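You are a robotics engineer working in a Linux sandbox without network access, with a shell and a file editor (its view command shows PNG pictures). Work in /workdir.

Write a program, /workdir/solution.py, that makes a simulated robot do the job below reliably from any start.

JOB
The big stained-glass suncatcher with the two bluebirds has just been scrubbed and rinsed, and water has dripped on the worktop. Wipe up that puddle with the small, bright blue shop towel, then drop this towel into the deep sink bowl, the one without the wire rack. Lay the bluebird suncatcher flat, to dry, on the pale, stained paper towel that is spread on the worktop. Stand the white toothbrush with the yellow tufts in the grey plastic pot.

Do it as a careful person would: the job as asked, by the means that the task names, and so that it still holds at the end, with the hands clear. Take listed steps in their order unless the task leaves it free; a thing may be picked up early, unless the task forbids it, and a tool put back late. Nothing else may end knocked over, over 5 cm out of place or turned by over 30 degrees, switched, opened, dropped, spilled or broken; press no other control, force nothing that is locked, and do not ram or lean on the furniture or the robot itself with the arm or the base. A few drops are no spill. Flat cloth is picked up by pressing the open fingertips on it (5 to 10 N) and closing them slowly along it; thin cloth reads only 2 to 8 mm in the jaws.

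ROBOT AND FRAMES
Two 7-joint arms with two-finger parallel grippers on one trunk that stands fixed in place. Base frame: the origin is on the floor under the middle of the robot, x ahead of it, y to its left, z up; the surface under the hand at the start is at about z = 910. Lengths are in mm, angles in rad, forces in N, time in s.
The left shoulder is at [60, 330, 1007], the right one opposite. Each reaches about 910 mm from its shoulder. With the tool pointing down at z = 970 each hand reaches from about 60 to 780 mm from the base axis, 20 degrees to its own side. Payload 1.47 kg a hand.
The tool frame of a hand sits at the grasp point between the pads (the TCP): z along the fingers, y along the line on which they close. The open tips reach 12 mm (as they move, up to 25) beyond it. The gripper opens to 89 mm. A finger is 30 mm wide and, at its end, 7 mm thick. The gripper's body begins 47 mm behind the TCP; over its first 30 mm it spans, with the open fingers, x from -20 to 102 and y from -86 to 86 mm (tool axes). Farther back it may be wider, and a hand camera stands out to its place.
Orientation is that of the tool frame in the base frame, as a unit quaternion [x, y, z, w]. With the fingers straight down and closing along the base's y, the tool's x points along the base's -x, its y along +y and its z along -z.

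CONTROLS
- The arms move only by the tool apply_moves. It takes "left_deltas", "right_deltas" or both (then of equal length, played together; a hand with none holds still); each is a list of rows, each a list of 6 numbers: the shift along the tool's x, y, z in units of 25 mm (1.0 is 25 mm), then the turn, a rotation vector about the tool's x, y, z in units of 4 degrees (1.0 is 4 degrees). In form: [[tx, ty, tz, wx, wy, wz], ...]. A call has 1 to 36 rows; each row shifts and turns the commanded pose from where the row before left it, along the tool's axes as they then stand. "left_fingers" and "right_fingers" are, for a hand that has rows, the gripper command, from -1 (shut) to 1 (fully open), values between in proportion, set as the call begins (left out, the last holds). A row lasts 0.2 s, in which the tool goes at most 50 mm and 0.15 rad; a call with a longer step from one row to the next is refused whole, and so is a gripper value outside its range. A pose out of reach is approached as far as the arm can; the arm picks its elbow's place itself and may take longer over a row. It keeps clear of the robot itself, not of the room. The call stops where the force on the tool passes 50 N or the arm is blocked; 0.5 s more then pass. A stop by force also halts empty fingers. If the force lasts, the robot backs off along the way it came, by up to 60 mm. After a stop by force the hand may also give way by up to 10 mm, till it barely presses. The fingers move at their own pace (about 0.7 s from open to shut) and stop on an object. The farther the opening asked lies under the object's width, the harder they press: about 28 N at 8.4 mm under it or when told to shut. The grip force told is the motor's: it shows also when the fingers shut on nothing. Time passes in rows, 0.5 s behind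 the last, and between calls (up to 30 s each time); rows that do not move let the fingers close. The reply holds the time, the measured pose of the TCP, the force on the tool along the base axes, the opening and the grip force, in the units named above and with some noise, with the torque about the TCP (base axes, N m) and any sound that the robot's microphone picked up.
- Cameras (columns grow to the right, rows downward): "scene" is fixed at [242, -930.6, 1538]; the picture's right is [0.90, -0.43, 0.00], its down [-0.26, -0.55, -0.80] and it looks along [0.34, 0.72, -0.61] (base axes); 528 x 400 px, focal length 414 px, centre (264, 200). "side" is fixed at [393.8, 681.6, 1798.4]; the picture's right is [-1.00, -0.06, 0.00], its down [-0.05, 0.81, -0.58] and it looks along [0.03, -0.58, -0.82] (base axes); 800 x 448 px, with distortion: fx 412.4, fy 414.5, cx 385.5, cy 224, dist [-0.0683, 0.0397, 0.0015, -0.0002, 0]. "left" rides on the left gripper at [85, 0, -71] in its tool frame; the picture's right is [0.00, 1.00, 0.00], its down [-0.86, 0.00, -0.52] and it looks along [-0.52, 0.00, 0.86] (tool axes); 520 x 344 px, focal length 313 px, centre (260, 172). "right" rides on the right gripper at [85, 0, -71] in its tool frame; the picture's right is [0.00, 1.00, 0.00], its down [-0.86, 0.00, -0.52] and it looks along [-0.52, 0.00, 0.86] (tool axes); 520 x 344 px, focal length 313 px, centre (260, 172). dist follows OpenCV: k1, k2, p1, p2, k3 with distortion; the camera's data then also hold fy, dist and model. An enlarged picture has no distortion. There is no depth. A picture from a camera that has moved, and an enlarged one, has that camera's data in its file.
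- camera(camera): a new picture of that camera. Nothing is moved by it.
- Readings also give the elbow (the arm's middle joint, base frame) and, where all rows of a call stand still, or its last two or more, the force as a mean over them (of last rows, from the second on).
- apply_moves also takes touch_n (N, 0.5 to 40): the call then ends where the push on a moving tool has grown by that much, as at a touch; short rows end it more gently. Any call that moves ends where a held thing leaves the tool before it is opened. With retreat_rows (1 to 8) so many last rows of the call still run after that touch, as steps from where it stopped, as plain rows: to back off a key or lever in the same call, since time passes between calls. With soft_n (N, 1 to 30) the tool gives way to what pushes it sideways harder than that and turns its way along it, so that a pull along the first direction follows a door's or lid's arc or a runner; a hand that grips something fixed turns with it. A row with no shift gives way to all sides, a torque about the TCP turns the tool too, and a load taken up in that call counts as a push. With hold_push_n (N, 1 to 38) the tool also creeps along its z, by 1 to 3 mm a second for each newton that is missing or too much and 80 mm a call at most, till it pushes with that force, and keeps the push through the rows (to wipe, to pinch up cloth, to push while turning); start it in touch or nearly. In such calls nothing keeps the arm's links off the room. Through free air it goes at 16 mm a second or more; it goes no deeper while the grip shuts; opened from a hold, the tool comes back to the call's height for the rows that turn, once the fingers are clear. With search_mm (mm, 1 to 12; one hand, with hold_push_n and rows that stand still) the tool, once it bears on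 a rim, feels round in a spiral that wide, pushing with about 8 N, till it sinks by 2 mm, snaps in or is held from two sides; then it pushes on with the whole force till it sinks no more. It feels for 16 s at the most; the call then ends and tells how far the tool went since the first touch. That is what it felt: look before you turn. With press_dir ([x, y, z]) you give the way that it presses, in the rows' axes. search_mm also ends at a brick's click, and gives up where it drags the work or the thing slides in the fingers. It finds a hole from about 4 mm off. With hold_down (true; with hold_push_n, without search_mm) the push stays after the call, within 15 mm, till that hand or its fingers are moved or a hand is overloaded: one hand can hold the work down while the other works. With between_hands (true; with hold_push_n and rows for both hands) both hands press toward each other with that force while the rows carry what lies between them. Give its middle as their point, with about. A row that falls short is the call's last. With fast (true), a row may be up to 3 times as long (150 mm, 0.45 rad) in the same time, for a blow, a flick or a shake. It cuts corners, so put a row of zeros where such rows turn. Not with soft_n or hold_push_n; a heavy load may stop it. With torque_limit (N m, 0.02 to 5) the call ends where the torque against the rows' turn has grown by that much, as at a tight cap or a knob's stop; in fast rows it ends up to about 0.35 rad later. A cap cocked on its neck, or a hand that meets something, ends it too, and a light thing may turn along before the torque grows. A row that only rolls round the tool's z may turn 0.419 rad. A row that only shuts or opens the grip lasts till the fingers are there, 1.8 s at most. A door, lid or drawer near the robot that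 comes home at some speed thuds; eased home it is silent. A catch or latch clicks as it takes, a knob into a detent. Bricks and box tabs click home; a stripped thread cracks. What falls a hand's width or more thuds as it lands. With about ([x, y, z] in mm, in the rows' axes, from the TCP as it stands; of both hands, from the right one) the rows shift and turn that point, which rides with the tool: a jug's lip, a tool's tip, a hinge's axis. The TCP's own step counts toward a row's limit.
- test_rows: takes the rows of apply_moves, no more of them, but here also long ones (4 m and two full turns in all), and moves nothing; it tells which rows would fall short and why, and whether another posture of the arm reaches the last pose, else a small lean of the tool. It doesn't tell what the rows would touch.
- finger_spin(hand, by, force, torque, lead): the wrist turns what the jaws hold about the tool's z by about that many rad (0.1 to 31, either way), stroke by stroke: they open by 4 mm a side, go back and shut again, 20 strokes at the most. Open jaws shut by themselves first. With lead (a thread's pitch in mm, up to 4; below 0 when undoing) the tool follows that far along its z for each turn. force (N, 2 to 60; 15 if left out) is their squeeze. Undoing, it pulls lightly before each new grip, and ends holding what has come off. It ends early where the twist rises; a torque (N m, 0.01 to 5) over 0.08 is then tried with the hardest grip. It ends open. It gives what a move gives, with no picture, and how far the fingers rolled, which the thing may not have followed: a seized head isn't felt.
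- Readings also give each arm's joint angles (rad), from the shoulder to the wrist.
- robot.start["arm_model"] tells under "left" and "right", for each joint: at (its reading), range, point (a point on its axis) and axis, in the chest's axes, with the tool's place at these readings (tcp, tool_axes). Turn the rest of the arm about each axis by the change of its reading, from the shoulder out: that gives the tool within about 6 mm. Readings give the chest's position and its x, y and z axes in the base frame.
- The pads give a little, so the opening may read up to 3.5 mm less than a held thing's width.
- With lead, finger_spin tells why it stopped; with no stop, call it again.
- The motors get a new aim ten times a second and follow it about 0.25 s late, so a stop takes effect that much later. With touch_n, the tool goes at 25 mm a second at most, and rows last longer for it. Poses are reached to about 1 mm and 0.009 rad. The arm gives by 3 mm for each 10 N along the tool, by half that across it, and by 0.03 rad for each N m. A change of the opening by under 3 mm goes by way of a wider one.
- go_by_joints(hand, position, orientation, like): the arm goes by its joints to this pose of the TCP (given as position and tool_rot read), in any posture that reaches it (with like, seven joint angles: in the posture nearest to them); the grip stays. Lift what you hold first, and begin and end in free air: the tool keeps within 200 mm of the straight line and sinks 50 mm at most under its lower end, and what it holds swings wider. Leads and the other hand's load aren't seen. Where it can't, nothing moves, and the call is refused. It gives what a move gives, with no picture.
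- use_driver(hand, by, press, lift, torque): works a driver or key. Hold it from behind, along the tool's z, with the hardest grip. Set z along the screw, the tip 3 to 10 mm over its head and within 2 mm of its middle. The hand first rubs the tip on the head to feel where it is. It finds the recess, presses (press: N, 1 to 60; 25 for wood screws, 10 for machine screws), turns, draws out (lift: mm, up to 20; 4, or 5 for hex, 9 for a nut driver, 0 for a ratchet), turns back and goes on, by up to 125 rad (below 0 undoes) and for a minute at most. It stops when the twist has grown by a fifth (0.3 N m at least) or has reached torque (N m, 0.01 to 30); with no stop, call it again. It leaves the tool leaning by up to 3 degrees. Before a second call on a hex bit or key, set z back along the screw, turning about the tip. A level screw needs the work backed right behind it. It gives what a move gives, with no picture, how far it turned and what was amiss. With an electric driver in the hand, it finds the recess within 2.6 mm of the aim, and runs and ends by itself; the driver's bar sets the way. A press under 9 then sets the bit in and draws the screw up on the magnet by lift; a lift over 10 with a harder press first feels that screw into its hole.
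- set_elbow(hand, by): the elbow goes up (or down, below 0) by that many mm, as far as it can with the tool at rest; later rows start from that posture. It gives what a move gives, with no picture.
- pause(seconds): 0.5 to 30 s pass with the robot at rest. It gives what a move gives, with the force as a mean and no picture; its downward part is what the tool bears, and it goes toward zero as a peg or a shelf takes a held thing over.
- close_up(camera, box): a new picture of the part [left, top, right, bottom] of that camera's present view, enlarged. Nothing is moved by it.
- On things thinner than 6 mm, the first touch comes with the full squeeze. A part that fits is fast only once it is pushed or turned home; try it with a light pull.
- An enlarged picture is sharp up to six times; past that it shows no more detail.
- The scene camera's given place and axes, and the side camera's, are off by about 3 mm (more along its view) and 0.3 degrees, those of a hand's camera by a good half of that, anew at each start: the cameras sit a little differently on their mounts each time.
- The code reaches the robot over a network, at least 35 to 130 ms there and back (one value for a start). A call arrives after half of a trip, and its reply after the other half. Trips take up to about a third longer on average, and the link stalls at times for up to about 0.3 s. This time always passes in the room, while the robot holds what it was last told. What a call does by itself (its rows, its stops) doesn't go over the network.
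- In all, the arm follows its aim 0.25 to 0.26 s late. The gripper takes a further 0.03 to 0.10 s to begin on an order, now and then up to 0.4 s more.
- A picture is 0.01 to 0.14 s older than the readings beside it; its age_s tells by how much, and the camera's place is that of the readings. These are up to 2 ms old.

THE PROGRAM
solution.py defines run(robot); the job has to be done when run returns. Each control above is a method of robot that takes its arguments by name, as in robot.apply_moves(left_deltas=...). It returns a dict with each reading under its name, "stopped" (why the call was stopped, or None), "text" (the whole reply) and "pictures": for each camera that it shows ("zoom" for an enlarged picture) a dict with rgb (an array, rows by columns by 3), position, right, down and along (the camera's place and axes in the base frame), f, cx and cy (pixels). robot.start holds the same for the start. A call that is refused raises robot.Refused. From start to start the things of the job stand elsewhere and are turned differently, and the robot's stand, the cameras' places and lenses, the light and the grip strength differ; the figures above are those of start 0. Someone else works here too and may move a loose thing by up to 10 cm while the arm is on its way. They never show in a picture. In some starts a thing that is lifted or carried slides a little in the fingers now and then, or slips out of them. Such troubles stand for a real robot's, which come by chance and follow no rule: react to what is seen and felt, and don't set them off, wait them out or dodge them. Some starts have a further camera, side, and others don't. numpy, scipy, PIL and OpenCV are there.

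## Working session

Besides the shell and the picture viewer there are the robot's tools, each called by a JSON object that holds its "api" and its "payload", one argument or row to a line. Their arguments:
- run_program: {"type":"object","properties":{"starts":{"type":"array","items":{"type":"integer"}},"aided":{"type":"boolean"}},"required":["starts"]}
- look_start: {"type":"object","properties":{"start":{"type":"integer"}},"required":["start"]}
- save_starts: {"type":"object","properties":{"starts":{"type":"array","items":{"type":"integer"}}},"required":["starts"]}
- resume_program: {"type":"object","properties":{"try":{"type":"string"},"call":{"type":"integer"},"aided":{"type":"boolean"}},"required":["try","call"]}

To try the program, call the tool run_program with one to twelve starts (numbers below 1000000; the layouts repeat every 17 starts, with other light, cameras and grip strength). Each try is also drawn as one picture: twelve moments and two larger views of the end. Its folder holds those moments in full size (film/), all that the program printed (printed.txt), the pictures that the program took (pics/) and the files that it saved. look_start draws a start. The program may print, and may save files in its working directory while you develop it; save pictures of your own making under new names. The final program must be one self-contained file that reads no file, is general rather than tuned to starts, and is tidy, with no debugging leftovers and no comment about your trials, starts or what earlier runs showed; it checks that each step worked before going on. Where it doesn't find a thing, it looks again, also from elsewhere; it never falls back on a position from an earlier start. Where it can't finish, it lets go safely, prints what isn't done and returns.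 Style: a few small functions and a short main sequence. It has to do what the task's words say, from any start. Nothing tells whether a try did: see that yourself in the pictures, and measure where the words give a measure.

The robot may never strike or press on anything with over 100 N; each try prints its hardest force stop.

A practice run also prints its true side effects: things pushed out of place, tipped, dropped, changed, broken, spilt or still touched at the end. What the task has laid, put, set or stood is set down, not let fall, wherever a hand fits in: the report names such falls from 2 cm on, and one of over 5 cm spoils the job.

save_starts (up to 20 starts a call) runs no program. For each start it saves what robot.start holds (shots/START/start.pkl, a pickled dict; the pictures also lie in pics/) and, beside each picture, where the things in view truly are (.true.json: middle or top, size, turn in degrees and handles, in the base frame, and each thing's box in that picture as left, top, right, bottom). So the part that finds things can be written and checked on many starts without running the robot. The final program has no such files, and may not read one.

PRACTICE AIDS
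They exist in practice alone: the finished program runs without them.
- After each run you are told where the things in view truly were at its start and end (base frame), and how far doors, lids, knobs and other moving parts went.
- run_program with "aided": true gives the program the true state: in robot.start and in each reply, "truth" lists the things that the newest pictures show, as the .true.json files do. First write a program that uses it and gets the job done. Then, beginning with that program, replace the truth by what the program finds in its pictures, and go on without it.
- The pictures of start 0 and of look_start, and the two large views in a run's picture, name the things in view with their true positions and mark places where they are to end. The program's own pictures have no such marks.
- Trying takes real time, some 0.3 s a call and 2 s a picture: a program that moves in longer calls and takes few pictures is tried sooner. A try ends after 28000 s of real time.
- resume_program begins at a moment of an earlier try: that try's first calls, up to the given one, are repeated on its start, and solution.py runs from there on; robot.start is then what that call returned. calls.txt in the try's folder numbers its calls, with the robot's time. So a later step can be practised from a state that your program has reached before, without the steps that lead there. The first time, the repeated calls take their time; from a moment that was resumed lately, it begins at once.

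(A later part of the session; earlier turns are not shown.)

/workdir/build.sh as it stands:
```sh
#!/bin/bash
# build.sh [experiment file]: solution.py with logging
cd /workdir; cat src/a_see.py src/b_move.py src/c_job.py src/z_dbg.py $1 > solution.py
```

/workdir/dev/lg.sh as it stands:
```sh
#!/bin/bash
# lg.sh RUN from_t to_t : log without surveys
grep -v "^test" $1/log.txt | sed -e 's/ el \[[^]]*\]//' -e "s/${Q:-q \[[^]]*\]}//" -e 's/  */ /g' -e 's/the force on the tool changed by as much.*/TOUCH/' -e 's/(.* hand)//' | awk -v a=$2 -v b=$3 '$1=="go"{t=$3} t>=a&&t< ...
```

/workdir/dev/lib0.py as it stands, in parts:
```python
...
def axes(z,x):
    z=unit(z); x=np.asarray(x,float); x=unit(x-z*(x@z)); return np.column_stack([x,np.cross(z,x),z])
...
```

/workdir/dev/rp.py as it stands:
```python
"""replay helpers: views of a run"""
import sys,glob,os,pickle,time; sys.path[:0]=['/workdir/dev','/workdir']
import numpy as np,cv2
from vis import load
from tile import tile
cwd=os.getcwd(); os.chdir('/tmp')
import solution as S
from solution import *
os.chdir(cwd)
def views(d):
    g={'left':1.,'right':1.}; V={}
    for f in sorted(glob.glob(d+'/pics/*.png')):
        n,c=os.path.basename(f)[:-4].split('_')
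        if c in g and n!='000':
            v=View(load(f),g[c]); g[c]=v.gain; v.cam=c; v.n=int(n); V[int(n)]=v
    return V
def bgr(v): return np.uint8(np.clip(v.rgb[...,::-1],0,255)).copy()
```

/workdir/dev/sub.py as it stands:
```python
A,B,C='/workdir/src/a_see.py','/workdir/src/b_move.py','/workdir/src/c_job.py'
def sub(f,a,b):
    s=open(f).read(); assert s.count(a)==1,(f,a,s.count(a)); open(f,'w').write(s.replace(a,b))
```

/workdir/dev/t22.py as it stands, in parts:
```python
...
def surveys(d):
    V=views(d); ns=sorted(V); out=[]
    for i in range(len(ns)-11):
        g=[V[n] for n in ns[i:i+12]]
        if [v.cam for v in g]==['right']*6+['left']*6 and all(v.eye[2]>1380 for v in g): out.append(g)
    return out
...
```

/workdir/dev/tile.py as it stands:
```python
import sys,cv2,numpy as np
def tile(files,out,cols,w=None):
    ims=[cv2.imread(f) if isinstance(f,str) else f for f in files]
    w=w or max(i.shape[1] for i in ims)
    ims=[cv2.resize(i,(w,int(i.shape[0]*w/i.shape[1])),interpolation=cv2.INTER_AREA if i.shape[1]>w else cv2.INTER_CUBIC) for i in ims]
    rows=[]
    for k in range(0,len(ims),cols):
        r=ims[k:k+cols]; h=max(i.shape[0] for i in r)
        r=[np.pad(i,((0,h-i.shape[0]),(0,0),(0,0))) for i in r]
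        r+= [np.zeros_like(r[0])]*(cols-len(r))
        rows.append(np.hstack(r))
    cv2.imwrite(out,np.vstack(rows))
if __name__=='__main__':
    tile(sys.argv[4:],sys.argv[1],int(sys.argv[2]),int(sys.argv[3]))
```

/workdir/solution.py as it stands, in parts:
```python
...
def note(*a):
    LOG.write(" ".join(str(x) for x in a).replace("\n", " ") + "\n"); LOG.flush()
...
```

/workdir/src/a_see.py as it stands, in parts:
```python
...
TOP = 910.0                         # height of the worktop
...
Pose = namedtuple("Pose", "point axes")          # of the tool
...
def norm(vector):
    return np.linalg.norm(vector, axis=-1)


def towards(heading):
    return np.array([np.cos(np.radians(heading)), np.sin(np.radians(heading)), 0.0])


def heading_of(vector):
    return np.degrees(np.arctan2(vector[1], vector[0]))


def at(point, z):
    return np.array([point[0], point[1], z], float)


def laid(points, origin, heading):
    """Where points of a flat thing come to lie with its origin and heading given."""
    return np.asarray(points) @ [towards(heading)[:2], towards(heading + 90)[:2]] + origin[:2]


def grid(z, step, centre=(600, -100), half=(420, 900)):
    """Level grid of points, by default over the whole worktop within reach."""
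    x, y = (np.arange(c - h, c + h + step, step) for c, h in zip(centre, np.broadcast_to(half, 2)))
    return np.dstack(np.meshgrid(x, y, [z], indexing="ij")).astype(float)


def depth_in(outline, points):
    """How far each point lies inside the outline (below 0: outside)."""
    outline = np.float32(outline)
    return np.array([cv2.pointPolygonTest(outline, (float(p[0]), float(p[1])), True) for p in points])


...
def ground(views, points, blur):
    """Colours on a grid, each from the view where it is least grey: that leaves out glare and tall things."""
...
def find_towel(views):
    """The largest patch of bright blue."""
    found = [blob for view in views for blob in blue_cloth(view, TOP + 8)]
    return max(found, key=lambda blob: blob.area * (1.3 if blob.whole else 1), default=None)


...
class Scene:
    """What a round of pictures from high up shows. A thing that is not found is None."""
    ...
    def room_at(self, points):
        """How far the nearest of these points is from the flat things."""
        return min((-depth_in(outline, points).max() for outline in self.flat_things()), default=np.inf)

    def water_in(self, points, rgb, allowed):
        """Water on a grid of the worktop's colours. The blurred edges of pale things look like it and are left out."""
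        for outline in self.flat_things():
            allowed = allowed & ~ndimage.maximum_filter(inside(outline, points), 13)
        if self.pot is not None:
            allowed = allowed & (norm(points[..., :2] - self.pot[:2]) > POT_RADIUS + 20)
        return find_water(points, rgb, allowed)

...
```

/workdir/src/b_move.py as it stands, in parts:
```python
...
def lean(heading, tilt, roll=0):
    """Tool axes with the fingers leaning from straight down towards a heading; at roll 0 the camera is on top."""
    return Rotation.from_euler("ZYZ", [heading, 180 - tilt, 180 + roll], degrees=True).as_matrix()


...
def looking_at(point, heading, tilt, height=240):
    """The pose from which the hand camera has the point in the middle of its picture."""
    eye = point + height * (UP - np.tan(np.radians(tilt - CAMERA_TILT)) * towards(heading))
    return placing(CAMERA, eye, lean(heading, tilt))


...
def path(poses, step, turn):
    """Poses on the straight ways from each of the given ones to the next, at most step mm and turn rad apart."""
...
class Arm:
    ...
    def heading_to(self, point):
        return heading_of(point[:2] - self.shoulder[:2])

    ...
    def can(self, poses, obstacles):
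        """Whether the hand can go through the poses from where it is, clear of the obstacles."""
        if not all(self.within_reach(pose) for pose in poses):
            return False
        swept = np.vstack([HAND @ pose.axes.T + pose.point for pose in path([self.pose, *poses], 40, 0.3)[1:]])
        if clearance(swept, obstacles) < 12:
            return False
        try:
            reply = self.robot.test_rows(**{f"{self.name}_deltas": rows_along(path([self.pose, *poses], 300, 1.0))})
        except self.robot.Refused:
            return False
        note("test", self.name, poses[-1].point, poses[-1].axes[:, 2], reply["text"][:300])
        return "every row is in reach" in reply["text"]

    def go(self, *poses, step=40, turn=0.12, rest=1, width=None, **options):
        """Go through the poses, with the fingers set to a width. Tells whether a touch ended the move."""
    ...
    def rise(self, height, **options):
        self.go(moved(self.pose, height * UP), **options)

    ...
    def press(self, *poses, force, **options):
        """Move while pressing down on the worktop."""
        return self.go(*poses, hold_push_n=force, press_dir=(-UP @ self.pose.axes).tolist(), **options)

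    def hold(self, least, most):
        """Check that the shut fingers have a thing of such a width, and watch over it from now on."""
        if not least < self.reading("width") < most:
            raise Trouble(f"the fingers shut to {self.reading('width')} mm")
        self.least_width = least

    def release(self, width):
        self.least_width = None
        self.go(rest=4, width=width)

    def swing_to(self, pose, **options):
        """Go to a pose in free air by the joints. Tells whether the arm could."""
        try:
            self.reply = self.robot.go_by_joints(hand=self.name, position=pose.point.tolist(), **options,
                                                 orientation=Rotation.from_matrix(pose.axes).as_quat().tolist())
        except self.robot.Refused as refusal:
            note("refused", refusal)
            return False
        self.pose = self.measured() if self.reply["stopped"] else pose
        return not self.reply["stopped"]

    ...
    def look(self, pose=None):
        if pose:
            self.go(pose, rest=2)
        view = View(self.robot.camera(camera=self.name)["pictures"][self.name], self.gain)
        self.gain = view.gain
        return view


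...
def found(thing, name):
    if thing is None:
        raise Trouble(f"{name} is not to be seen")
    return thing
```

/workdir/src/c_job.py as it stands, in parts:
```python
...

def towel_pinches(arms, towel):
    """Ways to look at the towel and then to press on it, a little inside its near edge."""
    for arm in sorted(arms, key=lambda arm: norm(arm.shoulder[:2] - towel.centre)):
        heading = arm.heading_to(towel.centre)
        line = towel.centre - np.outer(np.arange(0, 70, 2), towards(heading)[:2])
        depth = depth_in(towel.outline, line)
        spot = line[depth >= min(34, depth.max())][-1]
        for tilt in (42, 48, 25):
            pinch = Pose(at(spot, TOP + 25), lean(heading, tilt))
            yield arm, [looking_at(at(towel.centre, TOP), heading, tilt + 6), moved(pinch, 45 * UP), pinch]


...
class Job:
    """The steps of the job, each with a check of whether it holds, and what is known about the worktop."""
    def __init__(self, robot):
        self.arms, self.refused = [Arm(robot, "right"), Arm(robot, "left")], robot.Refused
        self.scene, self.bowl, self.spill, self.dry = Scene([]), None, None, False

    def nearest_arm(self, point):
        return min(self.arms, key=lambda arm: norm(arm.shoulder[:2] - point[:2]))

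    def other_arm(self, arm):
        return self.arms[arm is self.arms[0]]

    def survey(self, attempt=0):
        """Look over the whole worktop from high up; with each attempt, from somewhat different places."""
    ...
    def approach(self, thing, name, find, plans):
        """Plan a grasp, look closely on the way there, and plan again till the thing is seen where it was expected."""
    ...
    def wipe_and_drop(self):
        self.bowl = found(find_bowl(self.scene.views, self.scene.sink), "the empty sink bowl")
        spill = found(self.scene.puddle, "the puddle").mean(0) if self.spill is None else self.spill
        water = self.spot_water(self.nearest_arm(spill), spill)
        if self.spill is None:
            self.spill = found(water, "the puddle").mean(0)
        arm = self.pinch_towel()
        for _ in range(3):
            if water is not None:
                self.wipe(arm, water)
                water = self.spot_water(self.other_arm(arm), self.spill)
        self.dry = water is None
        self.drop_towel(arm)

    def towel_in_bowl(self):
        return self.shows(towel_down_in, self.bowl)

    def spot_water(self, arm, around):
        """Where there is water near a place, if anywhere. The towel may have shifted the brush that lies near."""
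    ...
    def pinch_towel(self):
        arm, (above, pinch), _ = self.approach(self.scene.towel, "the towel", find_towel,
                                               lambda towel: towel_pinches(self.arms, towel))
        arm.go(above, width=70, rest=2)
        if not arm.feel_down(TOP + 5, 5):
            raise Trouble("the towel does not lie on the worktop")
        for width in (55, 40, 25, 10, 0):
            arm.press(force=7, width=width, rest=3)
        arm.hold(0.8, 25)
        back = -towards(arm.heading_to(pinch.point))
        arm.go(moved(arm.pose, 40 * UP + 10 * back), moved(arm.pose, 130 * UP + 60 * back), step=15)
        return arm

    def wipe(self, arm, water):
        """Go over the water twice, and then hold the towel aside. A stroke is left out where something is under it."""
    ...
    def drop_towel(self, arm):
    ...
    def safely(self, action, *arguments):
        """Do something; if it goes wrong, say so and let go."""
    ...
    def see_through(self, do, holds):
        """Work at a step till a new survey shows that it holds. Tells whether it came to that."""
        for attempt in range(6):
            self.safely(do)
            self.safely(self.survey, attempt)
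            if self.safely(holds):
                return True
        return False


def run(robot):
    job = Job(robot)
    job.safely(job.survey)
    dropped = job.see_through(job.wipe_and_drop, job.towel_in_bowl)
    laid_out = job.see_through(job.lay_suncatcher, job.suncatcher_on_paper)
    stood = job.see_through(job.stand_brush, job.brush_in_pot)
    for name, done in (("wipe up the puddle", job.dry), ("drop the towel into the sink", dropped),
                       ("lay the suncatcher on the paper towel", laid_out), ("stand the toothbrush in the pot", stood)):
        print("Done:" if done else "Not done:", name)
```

View /workdir/dev/o1.png

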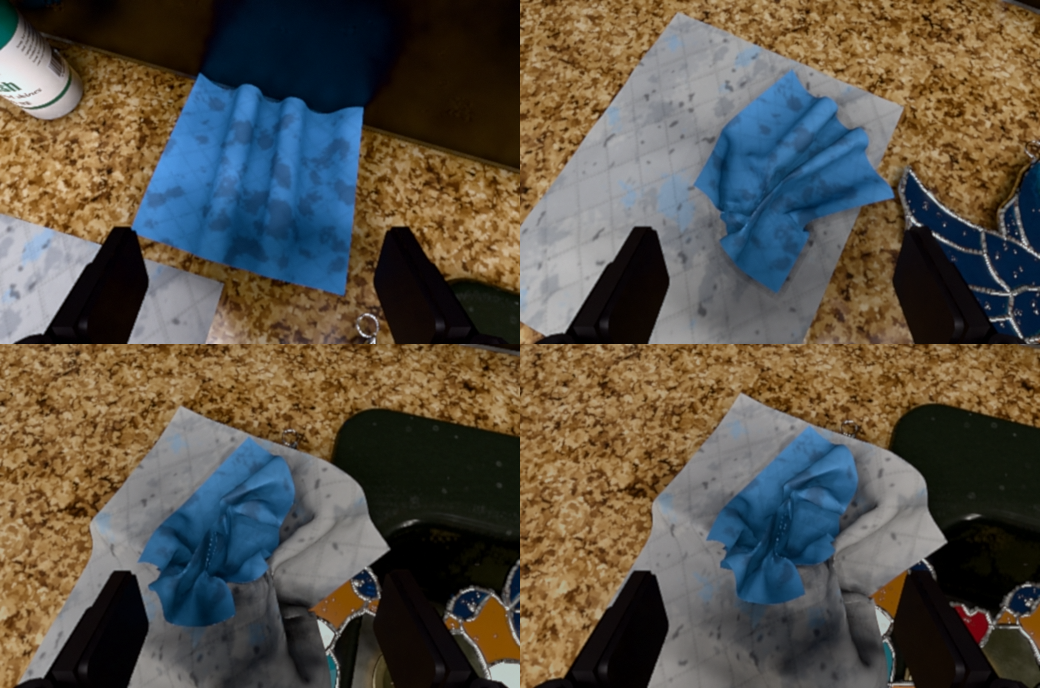

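```bash
cd /workdir && python3 - <<'E'
import sys; sys.path.insert(0,'/workdir/dev')
from sub import *
sub(A,'''    def water_in(self''','''    def bare_under(self, point, heading):
        """Whether open fingertips at this point would have only the worktop under the towel."""
        tips = laid([(0, -40), (0, 0), (0, 40)], point, heading)
        return self.paper is not None and self.glass is not None and self.room_at(tips) > 15

    def water_in(self''')
sub(C,'''def towel_pinches(arms, towel):
    """Ways to look at the towel and then to press on it, a little inside its near edge."""
    for arm in sorted(arms, key=lambda arm: norm(arm.shoulder[:2] - towel.centre)):
        heading = arm.heading_to(towel.centre)
        line = towel.centre - np.outer(np.arange(0, 70, 2), towards(heading)[:2])
        depth = depth_in(towel.outline, line)
        spot = line[depth >= min(34, depth.max())][-1]
''','''def towel_pinches(arms, scene, towel):
    """Ways to look at the towel and then to pinch it: near by and over the bare worktop, or else in its middle."""
    for arm in sorted(arms, key=lambda arm: norm(arm.shoulder[:2] - towel.centre)):
        heading = arm.heading_to(towel.centre)
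        line = towel.centre + np.outer(np.arange(-70, 11, 2), towards(heading)[:2])
        depth = depth_in(towel.outline, line)
        spots = line[depth >= min(34, depth.max())]
        spot = next((spot for spot in spots if scene.bare_under(spot, heading)), spots.mean(0))
''')
sub(C,'''        arm, (above, pinch), _ = self.approach(self.scene.towel, "the towel", find_towel,
                                               lambda towel: towel_pinches(self.arms, towel))
''','''        """Press on the towel and pinch it up. Where it lies on something else, only gather its folds."""
        arm, (above, pinch), _ = self.approach(self.scene.towel, "the towel", find_towel,
                                               lambda towel: towel_pinches(self.arms, self.scene, towel))
        heading = heading_of(pinch.axes[:, 2])
''')
sub(C,'''        for width in (55, 40, 25, 10, 0):
            arm.press(force=7, width=width, rest=3)
        arm.hold(0.8, 25)
        back = -towards(arm.heading_to(pinch.point))
''','''        if self.scene.bare_under(pinch.point, heading):
            for width in (55, 40, 25, 10, 0):
                arm.press(force=7, width=width, rest=3)
        else:
            arm.rise(6)
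            arm.go(width=0, rest=5)
        arm.hold(0.8, 25)
        back = -towards(heading)
''')
sub(C,'''        spill = found(self.scene.puddle, "the puddle").mean(0) if self.spill is None else self.spill
        water = self.spot_water(self.nearest_arm(spill), spill)
        if self.spill is None:
            self.spill = found(water, "the puddle").mean(0)
        arm = self.pinch_towel()
        for _ in range(3):
            if water is not None:
                self.wipe(arm, water)
                water = self.spot_water(self.other_arm(arm), self.spill)
        self.dry = water is None
        self.drop_towel(arm)
''','''        if self.spill is None:
            around = found(self.scene.puddle, "the puddle").mean(0)
            self.water = found(self.spot_water(self.nearest_arm(around), around), "the puddle")
            self.spill = self.water.mean(0)
        arm = self.pinch_towel()
        for _ in range(3):
            if self.water is not None:
                self.wipe(arm, self.water)
                self.water = self.spot_water(self.other_arm(arm), self.spill)
        self.drop_towel(arm)
''')
sub(C,"self.scene, self.bowl, self.spill, self.dry = Scene([]), None, None, False","self.scene, self.bowl, self.spill, self.water = Scene([]), None, None, None")
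sub(C,'''    dropped = job.see_through(job.wipe_and_drop, job.towel_in_bowl)
''','''    dropped = job.see_through(job.wipe_and_drop, job.towel_in_bowl)
    wiped = job.spill is not None and job.water is None
''')
sub(C,'("wipe up the puddle", job.dry)','("wipe up the puddle", wiped)')
E
cat > dev/e22.py <<'E'

def run(robot):
    job = Job(robot)
    job.survey()
    for spot in ((560, -20), (700, -130), (520, -100), (350, -230), None):
        arm = job.safely(job.pinch_towel)
        if spot is None:
            break
        if arm:
            arm.go(Pose(at(np.array(spot) - (28, 0), TOP + 170), lean(0, 25)), step=25)
            arm.release(12)
        arm = job.arms[0]
        job.scene.towel = find_towel([arm.look(looking_at(at(spot, TOP), 0, 31, 330))])
E
./build.sh dev/e22.py
```

```text
(no output)
```

{"api": "resume_program", "payload": {
  "try": "016_start0",
  "call": 153,
  "aided": true
}}

```text
start 0: the program ran to its end; ended at 223 s after 98 calls; force stops 0; side effects: shop towel is still touched; shop towel was laid on the spill, not wiped over it; picture: runs/017_start0/film.png
truly, at the start (base frame, mm): shop towel middle [861.0, -64.0, 919.0], its own corners [[791.0, 14.0, 916.0], [796.0, -148.0, 922.0], [934.0, -127.0, 937.0], [931.0, 10.0, 925.0]], 82% lying open; deep sink bowl top [525.0, -410.0, 692.0], turned -90.0 degrees; bluebird suncatcher middle [663.0, -282.0, 923.0], turned -88.0 degrees; stained paper towel middle [635.0, 45.0, 911.0], its own corners [[493.0, 155.0, 910.0], [499.0, -72.0, 911.0], [777.0, -65.0, 912.0], [771.0, 162.0, 911.0]], 100% lying open; yellow tufted toothbrush middle [346.0, 140.0, 916.0], turned -91.0 degrees; brush pot top [373.0, 447.0, 914.0], turned 73.0 degrees; brush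 pot middle [373.0, 447.0, 960.0], turned 73.0 degrees; towel unit drawer middle [464.0, 30.0, 788.0], slid to 0.0 (shut 0.0, open 475.0)
truly, at the end (base frame, mm): shop towel middle [272.0, -253.0, 1068.0], its own corners [[284.0, -252.0, 1062.0], [211.0, -260.0, 1090.0], [262.0, -289.0, 1059.0], [290.0, -213.0, 1101.0]], 16% lying open; deep sink bowl top [525.0, -410.0, 692.0], turned -90.0 degrees; bluebird suncatcher middle [663.0, -282.0, 923.0], turned -88.0 degrees; stained paper towel middle [635.0, 42.0, 911.0], its own corners [[492.0, 151.0, 910.0], [500.0, -76.0, 911.0], [779.0, -66.0, 912.0], [770.0, 161.0, 911.0]], 100% lying open; yellow tufted toothbrush middle [346.0, 140.0, 916.0], turned -91.0 degrees; brush pot top [373.0, 447.0, 914.0], turned 73.0 degrees; brush pot middle [373.0, 447.0, 960.0], turned 73.0 degrees; heart suncatcher middle [543.0, 470.0, 912.0], turned -82.0 degrees; leaf suncatcher middle [569.0, 584.0, 912.0], turned -96.0 degrees
truly, parts that move: towel unit drawer slides from 0 (shut) to 475 (open) mm: 0 at the start, 0 to 0 on the way, 0 at the end; mixer tap spout turns from 0 (shut) to 60 (open) degrees: 0 at the start, 0 to 0 on the way, 0 at the end; tap lever turns from 0 (shut) to 40 (open) degrees: 0 at the start, 0 to 0 on the way, 0 at the end
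```

```bash
cd /workdir; R=$(ls -d runs/017*); W=130 dev/lg.sh $R 0 900 | grep -v -E "REACH|1250\.\]" | sed -E 's/\[[^]]*\] \[[^]]*\] F/F/'
```

```text
 truth shop towel [672. -5. 922.] 0 None
 truth bluebird suncatcher [ 663. -282. 923.] -88.0 0
 truth stained paper towel [635. 45. 911.] 0 None
 truth yellow tufted toothbrush [346. 140. 916.] -91.0 89
 truth brush pot [373. 447. 960.] 73.0 0
SCENE pot [ 374. 448. 1010.] brush (array([348.9 , 57.64, 910. ]), np.float64(90.0)) sun (array([ 594.42, -286.99, 917.26]), np.fl
go right 123.2 [ 608.31 -38.04 1039.32] F [0.0, 0.2, 0.0] w 88.9 
CLOSE the towel (array([678.4 , -4.21]), 13621.88888237558, np.True_)
go right 125.0 [678.4 -4.21 980. ] F [-0.3, 0.9, 0.4] w 69.7 
go right 128.6 [678.4 -4.21 915. ] F [-1.1, -0.9, 0.8] w 69.7 stopped in row 15 : TOUCH
 truth shop towel [673. -2. 922.] 0 None
go right 129.6 [677.7 -4.5 941.5] F [-0.4, -0.1, 0.1] w 69.7 
go right 136.0 [677.7 -4.5 941.5] F [-0.4, 0.1, -0.3] w 2.6 
 truth shop towel [682. -5. 925.] 0 None
go right 138.8 [ 624.62 -32.47 1071.5 ] F [-0.7, -0.2, 0.5] w 2.6 
 truth shop towel [ 631. -31. 1055.] 0 None
go right 140.7 [ 532. -20. 1080.] F [0.1, 0.6, -0.3] w 2.6 
 truth shop towel [ 531. -24. 1061.] 0 None
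go right 142.3 [ 532. -20. 1080.] F [-0.6, 0.8, 0.3] w 11.9 
 truth shop towel [542. -21. 925.] 0 None
go right 143.7 [ 523.71 -20. 1135.36] F [-0.4, 1.0, -0.7] w 11.9 
go right 146.1 [ 489.66 -63.21 1039.32] F [0.4, -0.6, 0.2] w 11.9 
CLOSE the towel (array([557.42, -17.47]), 8914.039978977067, np.True_)
go right 147.8 [561.65 -14.81 980. ] F [0.5, 0.0, 0.2] w 69.7 
go right 151.4 [561.65 -14.81 915. ] F [0.1, -0.2, 1.0] w 69.7 stopped in row 15 : TOUCH
go right 152.4 [561.9 -15.5 941.3] F [-0.3, -0.1, -0.4] w 69.7 
go right 158.8 [561.9 -15.5 941.3] F [-1.0, -0.5, 0.1] w 2.7 
 truth shop towel [543. -13. 926.] 0 None
go right 161.6 [ 511.1 -47.42 1071.3 ] F [0.2, 0.0, -0.5] w 2.7 
 truth shop towel [ 492. -45. 1056.] 0 None
go right 163.9 [ 672. -130. 1080.] F [-0.4, -0.2, 0.2] w 2.7 
 truth shop towel [ 654. -118. 1067.] 0 None
go right 165.5 [ 672. -130. 1080.] F [-0.4, -0.5, 0.5] w 11.4 
 truth shop towel [ 747. -135. 933.] 0 None
go right 166.9 [ 663.71 -130. 1135.36] F [0.5, 1.2, -0.3] w 11.4 
go right 168.9 [ 667.87 -157. 1039.32] F [-0.5, 0.2, 0.4] w 11.4 
CLOSE the towel (array([ 752.11, -132.01]), 8243.58249609312, np.True_)
go right 170.7 [ 740.57 -135.31 980. ] F [0.1, 0.4, -0.8] w 69.6 
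go right 173.4 [ 740.57 -135.31 915. ] F [0.0, -1.1, 0.3] w 69.6 stopped in row 11 : TOUCH
go right 174.4 [ 741.1 -135.5 956.2] F [1.2, -0.4, 1.0] w 69.6 
go right 177.2 [ 741.1 -135.5 956.2] F [0.2, 0.3, 0.3] w 2.1 
 truth shop towel [ 751. -130. 930.] 0 None
go right 180.0 [ 683.41 -152. 1086.2 ] F [0.5, 0.1, 0.1] w 2.1 
 truth shop towel [ 693. -147. 1059.] 0 None
go right 182.4 [ 492. -100. 1080.] F [0.4, 0.3, -0.2] w 2.1 
 truth shop towel [ 492. -99. 1051.] 0 None
go right 184.0 [ 492. -100. 1080.] F [-0.2, -0.3, 0.4] w 11.9 
 truth shop towel [ 495. -123. 924.] 0 None
go right 185.4 [ 483.71 -100. 1135.36] F [0.0, -0.4, 1.0] w 11.9 
go right 187.6 [ 428.22 -162.34 1039.32] F [-0.6, -0.1, 0.6] w 11.9 
CLOSE the towel (array([ 499.05, -126.48]), 6956.55244133668, np.True_)
go right 189.4 [ 489.98 -130.69 980. ] F [0.8, -0.2, -0.2] w 69.9 
go right 192.9 [ 489.98 -130.69 915. ] F [-0.3, 0.7, 2.1] w 70.4 stopped in row 15 : TOUCH
 truth shop towel [ 492. -123. 926.] 0 None
go right 194.6 [ 487.4 -130.1 935. ] F [0.5, -0.4, 7.7] w 53.8 
go right 196.2 [ 488.8 -129.7 937.3] F [0.6, -0.1, 6.8] w 39.8 
 truth shop towel [ 497. -122. 929.] 0 None
go right 197.8 [ 489.1 -129.6 938.8] F [-0.5, 0.3, 7.0] w 24.0 
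go right 199.4 [ 488.8 -128.9 939.6] F [-1.2, 0.0, 9.1] w 8.7 
go right 201.3 [ 488.8 -129.3 939.5] F [-1.7, 1.2, 8.0] w 3.4 
go right 204.1 [ 433.86 -154.43 1069.2 ] F [-0.1, 0.2, -1.4] w 3.4 
 truth shop towel [ 442. -147. 1054.] 0 None
go right 206.1 [ 322. -230. 1080.] F [-0.1, 0.1, -0.3] w 3.4 
 truth shop towel [ 328. -228. 1061.] 0 None
go right 207.6 [ 322. -230. 1080.] F [-0.1, 0.2, 0.0] w 12.0 
 truth shop towel [ 331. -235. 938.] 0 None
go right 209.0 [ 313.71 -230. 1135.36] F [0.2, 1.0, 0.1] w 12.0 
go right 211.0 [ 305.13 -248.25 1045.36] F [0.3, -0.1, -0.1] w 12.0 
CLOSE the towel (array([ 340.27, -230.42]), 4521.959821905475, np.True_)
go right 212.8 [ 321.43 -237.11 980. ] F [-0.4, 0.5, 0.3] w 70.4 
go right 215.6 [ 321.43 -237.11 915. ] F [1.1, 3.4, -1.4] w 70.4 stopped in row 11 : TOUCH
 truth shop towel [ 326. -235. 938.] 0 None
go right 216.6 [ 320.8 -238. 946.3] F [0.6, 0.0, 0.2] w 69.9 
 truth shop towel [ 329. -236. 938.] 0 None
go right 219.7 [ 320.8 -238. 946.3] F [0.5, 0.8, 3.2] w 3.1 
 truth shop towel [ 326. -233. 938.] 0 None
go right 222.5 [ 264.26 -258.09 1076.3 ] F [0.0, -0.2, 0.4] w 3.1 
 truth shop towel [ 272. -253. 1068.] 0 None
```

```bash
cd /workdir; grep -rhoiE '"name": "[^"]*"' shots/*/pics/*.true.json start0 2>/dev/null | sort | uniq -c | sort -rn | awk '{$1="";print}' | sed 's/"name": //' | tr '\n' ' '; echo; grep -rliE 'spill|puddle|water' shots start0 runs/017_start0 --include=*.json --include=*.txt | head; ls runs/017_start0 runs/017_start0/film
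```

```text
 "brush pot"  "yellow tufted toothbrush"  "stained paper towel"  "shop towel"  "deep sink bowl"  "bluebird suncatcher"  "towel unit drawer"  "mixer tap spout" 
runs/017_start0/log.txt
runs/017_start0:
calls.txt
film
film.png
log.txt
pics
printed.txt
solution.py

runs/017_start0/film:
00_0s.png
01_19s.png
02_31s.png
03_48s.png
04_69s.png
05_86s.png
06_99s.png
07_119s.png
08_144s.png
09_171s.png
10_193s.png
11_223s.png
```

```bash
cd /workdir && cat > dev/t26.py <<'E'
import sys; sys.path.insert(0,'/workdir/dev')
from rp import *
from t22 import surveys
ims=[]
for d,k in (('runs/016_start0',0),('runs/013_start104',1)):
    g=surveys('/workdir/'+d)[k]
    pts=grid(TOP,1,(580,-60),(370,330))
    rgb,seen=ground(g,pts,0.8)
    ims.append(np.uint8(np.clip(rgb[::-1,::-1,::-1]*1.25,0,255)))
cv2.imwrite('/workdir/dev/o1.png',np.hstack(ims))
E
python3 dev/t26.py
```

```text
(no output)
```

View /workdir/dev/o1.png

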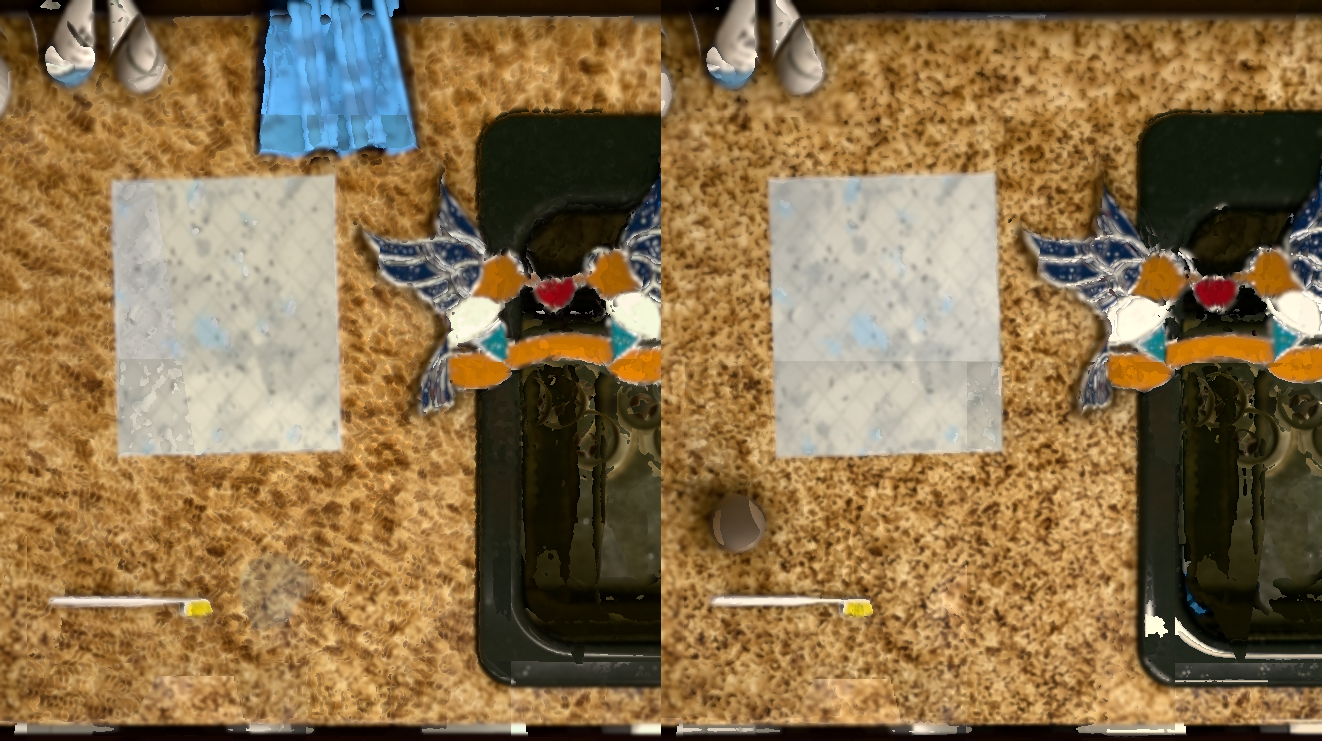

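```bash
cd /workdir && python3 - <<'E'
import sys; sys.path.insert(0,'/workdir/dev')
from sub import *
s=open(C).read()
i=s.index('def run(robot):')
s=s[:i]+'''def run(robot):
    job = Job(robot)
    steps = {"drop the towel into the sink": (job.wipe_and_drop, job.towel_in_bowl),
             "lay the suncatcher on the paper towel": (job.lay_suncatcher, job.suncatcher_on_paper),
             "stand the toothbrush in the pot": (job.stand_brush, job.brush_in_pot)}
    job.safely(job.survey)
    for do, holds in steps.values():
        job.see_through(do, holds)
    print("Done:" if job.worktop_dry() else "Not done:", "wipe up the puddle")
    for name, (do, holds) in steps.items():
        print("Done:" if job.safely(holds) or job.see_through(do, holds) else "Not done:", name)
'''
open(C,'w').write(s)
sub(C,'''    def towel_in_bowl(self):''','''    def worktop_dry(self):
        return self.spill is not None and self.water is None

    def towel_in_bowl(self):''')
sub(C,'for attempt in range(6):','for attempt in range(5):')
sub(B,'''        except self.robot.Refused as refusal:
            note("refused", refusal)
''','''        except self.robot.Refused:
            note("refused")
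''')
E
cat > final.sh <<'E'
#!/bin/bash
# the clean solution.py
cd /workdir; cat src/a_see.py src/b_move.py src/c_job.py | grep -v -E '^\s*note(_go|_scene)?\(' > solution.py
E
chmod +x final.sh; ./final.sh; python3 -c "import ast;ast.parse(open('solution.py').read())"; grep -c note solution.py; awk 'length>120{print FILENAME":"FNR": "length}' solution.py; ./build.sh
```

```text
0
solution.py:447: 122
solution.py:778: 123
```

{"api": "run_program", "payload": {
  "starts": [207,208,209,210]
}}

```text
start 207: the program ran to its end; ended at 878 s after 651 calls; force stops 0; side effects: none; picture: runs/018_start207/film.png
truly, at the start (base frame, mm): shop towel middle [861.0, -64.0, 919.0], its own corners [[791.0, 14.0, 916.0], [796.0, -148.0, 922.0], [934.0, -127.0, 937.0], [931.0, 10.0, 925.0]], 82% lying open; deep sink bowl top [525.0, -410.0, 692.0], turned -90.0 degrees; bluebird suncatcher middle [663.0, -282.0, 923.0], turned -88.0 degrees; stained paper towel middle [635.0, 45.0, 911.0], its own corners [[493.0, 155.0, 910.0], [499.0, -72.0, 911.0], [777.0, -65.0, 912.0], [771.0, 162.0, 911.0]], 100% lying open; yellow tufted toothbrush middle [346.0, 140.0, 916.0], turned -91.0 degrees; brush pot top [564.0, 302.0, 914.0], turned -50.0 degrees; brush pot middle [564.0, 302.0, 960.0], turned -50.0 degrees
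truly, at the end (base frame, mm): shop towel middle [395.0, -391.0, 704.0], its own corners [[349.0, -387.0, 693.0], [349.0, -421.0, 716.0], [395.0, -464.0, 693.0], [414.0, -355.0, 697.0]], 28% lying open; deep sink bowl top [525.0, -410.0, 692.0], turned -90.0 degrees; bluebird suncatcher middle [642.0, 56.0, 913.0], turned -14.0 degrees; stained paper towel middle [636.0, 46.0, 910.0], its own corners [[493.0, 155.0, 910.0], [500.0, -72.0, 911.0], [778.0, -64.0, 910.0], [771.0, 164.0, 911.0]], 100% lying open; yellow tufted toothbrush middle [346.0, 140.0, 916.0], turned -91.0 degrees; brush pot top [564.0, 302.0, 914.0], turned -50.0 degrees; mixer tap spout middle [702.0, -475.0, 1188.0], turned to 0.0 degrees (shut 0.0, open 60.0); brush pot middle [564.0, 302.0, 960.0], turned -50.0 degrees; heart suncatcher middle [543.0, 470.0, 912.0], turned -82.0 degrees; leaf suncatcher middle [569.0, 584.0, 912.0], turned -96.0 degrees
truly, parts that move: mixer tap spout turns from 0 (shut) to 60 (open) degrees: 0 at the start, 0 to 0 on the way, 0 at the end; tap lever turns from 0 (shut) to 40 (open) degrees: 0 at the start, 0 to 0 on the way, 0 at the end; towel unit drawer slides from 0 (shut) to 475 (open) mm: 0 at the start, 0 to 0 on the way, 0 at the end
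stand_brush: the toothbrush has been moved
stand_brush: the toothbrush has been moved
stand_brush: the toothbrush has been moved
stand_brush: the toothbrush has been moved
stand_brush: the toothbrush has been moved
Done: wipe up the puddle
Done: drop the towel into the sink
Done: lay the suncatcher on the paper towel
stand_brush: the toothbrush has been moved
stand_brush: the toothbrush has been moved
stand_brush: the toothbrush has been moved
stand_brush: the toothbrush has been moved
stand_brush: the toothbrush has been moved
Not done: stand the toothbrush in the pot

start 208: the program ran to its end; ended at 357 s after 224 calls; force stops 0; side effects: none; picture: runs/018_start208/film.png
truly, at the start (base frame, mm): shop towel middle [861.0, -64.0, 919.0], its own corners [[791.0, 14.0, 916.0], [796.0, -148.0, 922.0], [934.0, -127.0, 937.0], [931.0, 10.0, 925.0]], 82% lying open; deep sink bowl top [525.0, -410.0, 692.0], turned -90.0 degrees; bluebird suncatcher middle [663.0, -282.0, 923.0], turned -88.0 degrees; stained paper towel middle [635.0, 45.0, 911.0], its own corners [[493.0, 155.0, 910.0], [499.0, -72.0, 911.0], [777.0, -65.0, 912.0], [771.0, 162.0, 911.0]], 100% lying open; yellow tufted toothbrush middle [346.0, 140.0, 916.0], turned -91.0 degrees; brush pot top [600.0, 243.0, 914.0], turned 171.0 degrees; brush pot middle [600.0, 243.0, 960.0], turned 171.0 degrees; towel unit drawer middle [464.0, 30.0, 788.0], slid to 0.0 (shut 0.0, open 475.0)
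truly, at the end (base frame, mm): shop towel middle [361.0, -383.0, 713.0], its own corners [[397.0, -347.0, 693.0], [317.0, -404.0, 747.0], [338.0, -452.0, 696.0], [364.0, -398.0, 695.0]], 31% lying open; deep sink bowl top [525.0, -410.0, 692.0], turned -90.0 degrees; bluebird suncatcher middle [628.0, 56.0, 913.0], turned 1.0 degrees; stained paper towel middle [636.0, 45.0, 910.0], its own corners [[493.0, 155.0, 911.0], [499.0, -73.0, 910.0], [778.0, -66.0, 910.0], [772.0, 162.0, 910.0]], 100% lying open; yellow tufted toothbrush middle [618.0, 239.0, 982.0], turned 84.0 degrees; brush pot top [600.0, 243.0, 914.0], turned 171.0 degrees; mixer tap spout middle [702.0, -475.0, 1188.0], turned to 0.0 degrees (shut 0.0, open 60.0); heart suncatcher middle [543.0, 470.0, 912.0], turned -82.0 degrees; leaf suncatcher middle [569.0, 584.0, 912.0], turned -96.0 degrees; brush pot middle [600.0, 243.0, 960.0], turned 171.0 degrees
truly, parts that move: towel unit drawer slides from 0 (shut) to 475 (open) mm: 0 at the start, 0 to 0 on the way, 0 at the end; mixer tap spout turns from 0 (shut) to 60 (open) degrees: 0 at the start, 0 to 0 on the way, 0 at the end; tap lever turns from 0 (shut) to 40 (open) degrees: 0 at the start, 0 to 0 on the way, 0 at the end; supply unit drawer slides from 0 (shut) to 475 (open) mm: 0 at the start, 0 to 0 on the way, 0 at the end; left sink unit door turns from 0 (shut) to 108 (open) degrees: 0 at the start, 0 to 0 on the way, 0 at the end
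Done: wipe up the puddle
Done: drop the towel into the sink
Done: lay the suncatcher on the paper towel
Done: stand the toothbrush in the pot

start 209: the program ran to its end; ended at 948 s after 639 calls; force stops 0; side effects: none; picture: runs/018_start209/film.png
truly, at the start (base frame, mm): shop towel middle [861.0, -64.0, 919.0], its own corners [[791.0, 14.0, 916.0], [796.0, -148.0, 922.0], [934.0, -127.0, 937.0], [931.0, 10.0, 925.0]], 82% lying open; deep sink bowl top [525.0, -410.0, 692.0], turned -90.0 degrees; bluebird suncatcher middle [663.0, -282.0, 923.0], turned -88.0 degrees; stained paper towel middle [635.0, 45.0, 911.0], its own corners [[493.0, 155.0, 910.0], [499.0, -72.0, 911.0], [777.0, -65.0, 912.0], [771.0, 162.0, 911.0]], 100% lying open; yellow tufted toothbrush middle [346.0, 140.0, 916.0], turned -91.0 degrees; brush pot top [488.0, 219.0, 914.0], turned 34.0 degrees; brush pot middle [488.0, 219.0, 960.0], turned 34.0 degrees; towel unit drawer middle [464.0, 30.0, 788.0], slid to 0.0 (shut 0.0, open 475.0)
truly, at the end (base frame, mm): shop towel middle [389.0, -419.0, 700.0], its own corners [[346.0, -383.0, 694.0], [347.0, -469.0, 704.0], [437.0, -482.0, 693.0], [388.0, -382.0, 695.0]], 35% lying open; deep sink bowl top [525.0, -410.0, 692.0], turned -90.0 degrees; bluebird suncatcher middle [698.0, -189.0, 922.0], turned -83.0 degrees; stained paper towel middle [636.0, 45.0, 911.0], its own corners [[493.0, 155.0, 910.0], [499.0, -73.0, 911.0], [778.0, -65.0, 911.0], [771.0, 163.0, 911.0]], 100% lying open; yellow tufted toothbrush middle [504.0, 209.0, 982.0], turned 69.0 degrees; brush pot top [488.0, 219.0, 914.0], turned 34.0 degrees; mixer tap spout middle [702.0, -475.0, 1188.0], turned to 0.0 degrees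 (shut 0.0, open 60.0); heart suncatcher middle [543.0, 470.0, 912.0], turned -82.0 degrees; brush pot middle [488.0, 219.0, 960.0], turned 34.0 degrees; leaf suncatcher middle [569.0, 584.0, 912.0], turned -96.0 degrees
truly, parts that move: towel unit drawer slides from 0 (shut) to 475 (open) mm: 0 at the start, 0 to 0 on the way, 0 at the end; mixer tap spout turns from 0 (shut) to 60 (open) degrees: 0 at the start, 0 to 0 on the way, 0 at the end; tap lever turns from 0 (shut) to 40 (open) degrees: 0 at the start, 0 to 0 on the way, 0 at the end; supply unit drawer slides from 0 (shut) to 475 (open) mm: 0 at the start, 0 to 0 on the way, 0 at the end
lay_suncatcher: the thing slipped out of the fingers
lay_suncatcher: a finger came down on the glass
lay_suncatcher: a finger came down on the glass
lay_suncatcher: a finger came down on the glass
lay_suncatcher: a finger came down on the glass
stand_brush: the thing slipped out of the fingers
Done: wipe up the puddle
Done: drop the towel into the sink
lay_suncatcher: a finger came down on the glass
lay_suncatcher: a finger came down on the glass
lay_suncatcher: a finger came down on the glass
lay_suncatcher: a finger came down on the glass
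lay_suncatcher: a finger came down on the glass
Not done: lay the suncatcher on the paper towel
Done: stand the toothbrush in the pot

start 210: the program ran to its end; ended at 788 s after 608 calls; force stops 0; side effects: none; picture: runs/018_start210/film.png
truly, at the start (base frame, mm): shop towel middle [861.0, -14.0, 919.0], its own corners [[791.0, 64.0, 916.0], [796.0, -98.0, 922.0], [934.0, -77.0, 937.0], [931.0, 60.0, 925.0]], 82% lying open; deep sink bowl top [525.0, -360.0, 692.0], turned -90.0 degrees; bluebird suncatcher middle [663.0, -232.0, 923.0], turned -88.0 degrees; stained paper towel middle [635.0, 95.0, 911.0], its own corners [[493.0, 205.0, 910.0], [499.0, -22.0, 911.0], [777.0, -15.0, 912.0], [771.0, 212.0, 911.0]], 100% lying open; yellow tufted toothbrush middle [346.0, 190.0, 916.0], turned -91.0 degrees; brush pot top [493.0, 253.0, 914.0], turned -179.0 degrees; brush pot middle [493.0, 253.0, 960.0], turned -179.0 degrees; mixer tap spout middle [702.0, -425.0, 1188.0], turned to 0.0 degrees (shut 0.0, open 60.0)
truly, at the end (base frame, mm): shop towel middle [403.0, -310.0, 705.0], its own corners [[413.0, -250.0, 712.0], [387.0, -308.0, 742.0], [379.0, -330.0, 693.0], [417.0, -308.0, 693.0]], 18% lying open; deep sink bowl top [525.0, -360.0, 692.0], turned -90.0 degrees; bluebird suncatcher middle [634.0, 93.0, 913.0], turned 16.0 degrees; stained paper towel middle [635.0, 95.0, 910.0], its own corners [[492.0, 205.0, 910.0], [499.0, -23.0, 910.0], [778.0, -14.0, 911.0], [771.0, 213.0, 910.0]], 100% lying open; yellow tufted toothbrush middle [509.0, 244.0, 982.0], turned 68.0 degrees; brush pot top [493.0, 253.0, 914.0], turned -179.0 degrees; mixer tap spout middle [702.0, -425.0, 1188.0], turned to 0.0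 degrees (shut 0.0, open 60.0); brush pot middle [493.0, 253.0, 960.0], turned -179.0 degrees; heart suncatcher middle [543.0, 520.0, 912.0], turned -82.0 degrees; leaf suncatcher middle [569.0, 634.0, 912.0], turned -96.0 degrees
truly, parts that move: mixer tap spout turns from 0 (shut) to 60 (open) degrees: 0 at the start, 0 to 0 on the way, 0 at the end; tap lever turns from 0 (shut) to 40 (open) degrees: 0 at the start, 0 to 0 on the way, 0 at the end; towel unit drawer slides from 0 (shut) to 475 (open) mm: 0 at the start, 0 to 0 on the way, 0 at the end
wipe_and_drop: the towel is not to be seen
wipe_and_drop: the towel is not to be seen
wipe_and_drop: the towel is not to be seen
wipe_and_drop: the towel is not to be seen
Done: wipe up the puddle
wipe_and_drop: the towel is not to be seen
wipe_and_drop: the towel is not to be seen
wipe_and_drop: the towel is not to be seen
wipe_and_drop: the towel is not to be seen
wipe_and_drop: the towel is not to be seen
Not done: drop the towel into the sink
Done: lay the suncatcher on the paper towel
Done: stand the toothbrush in the pot
```

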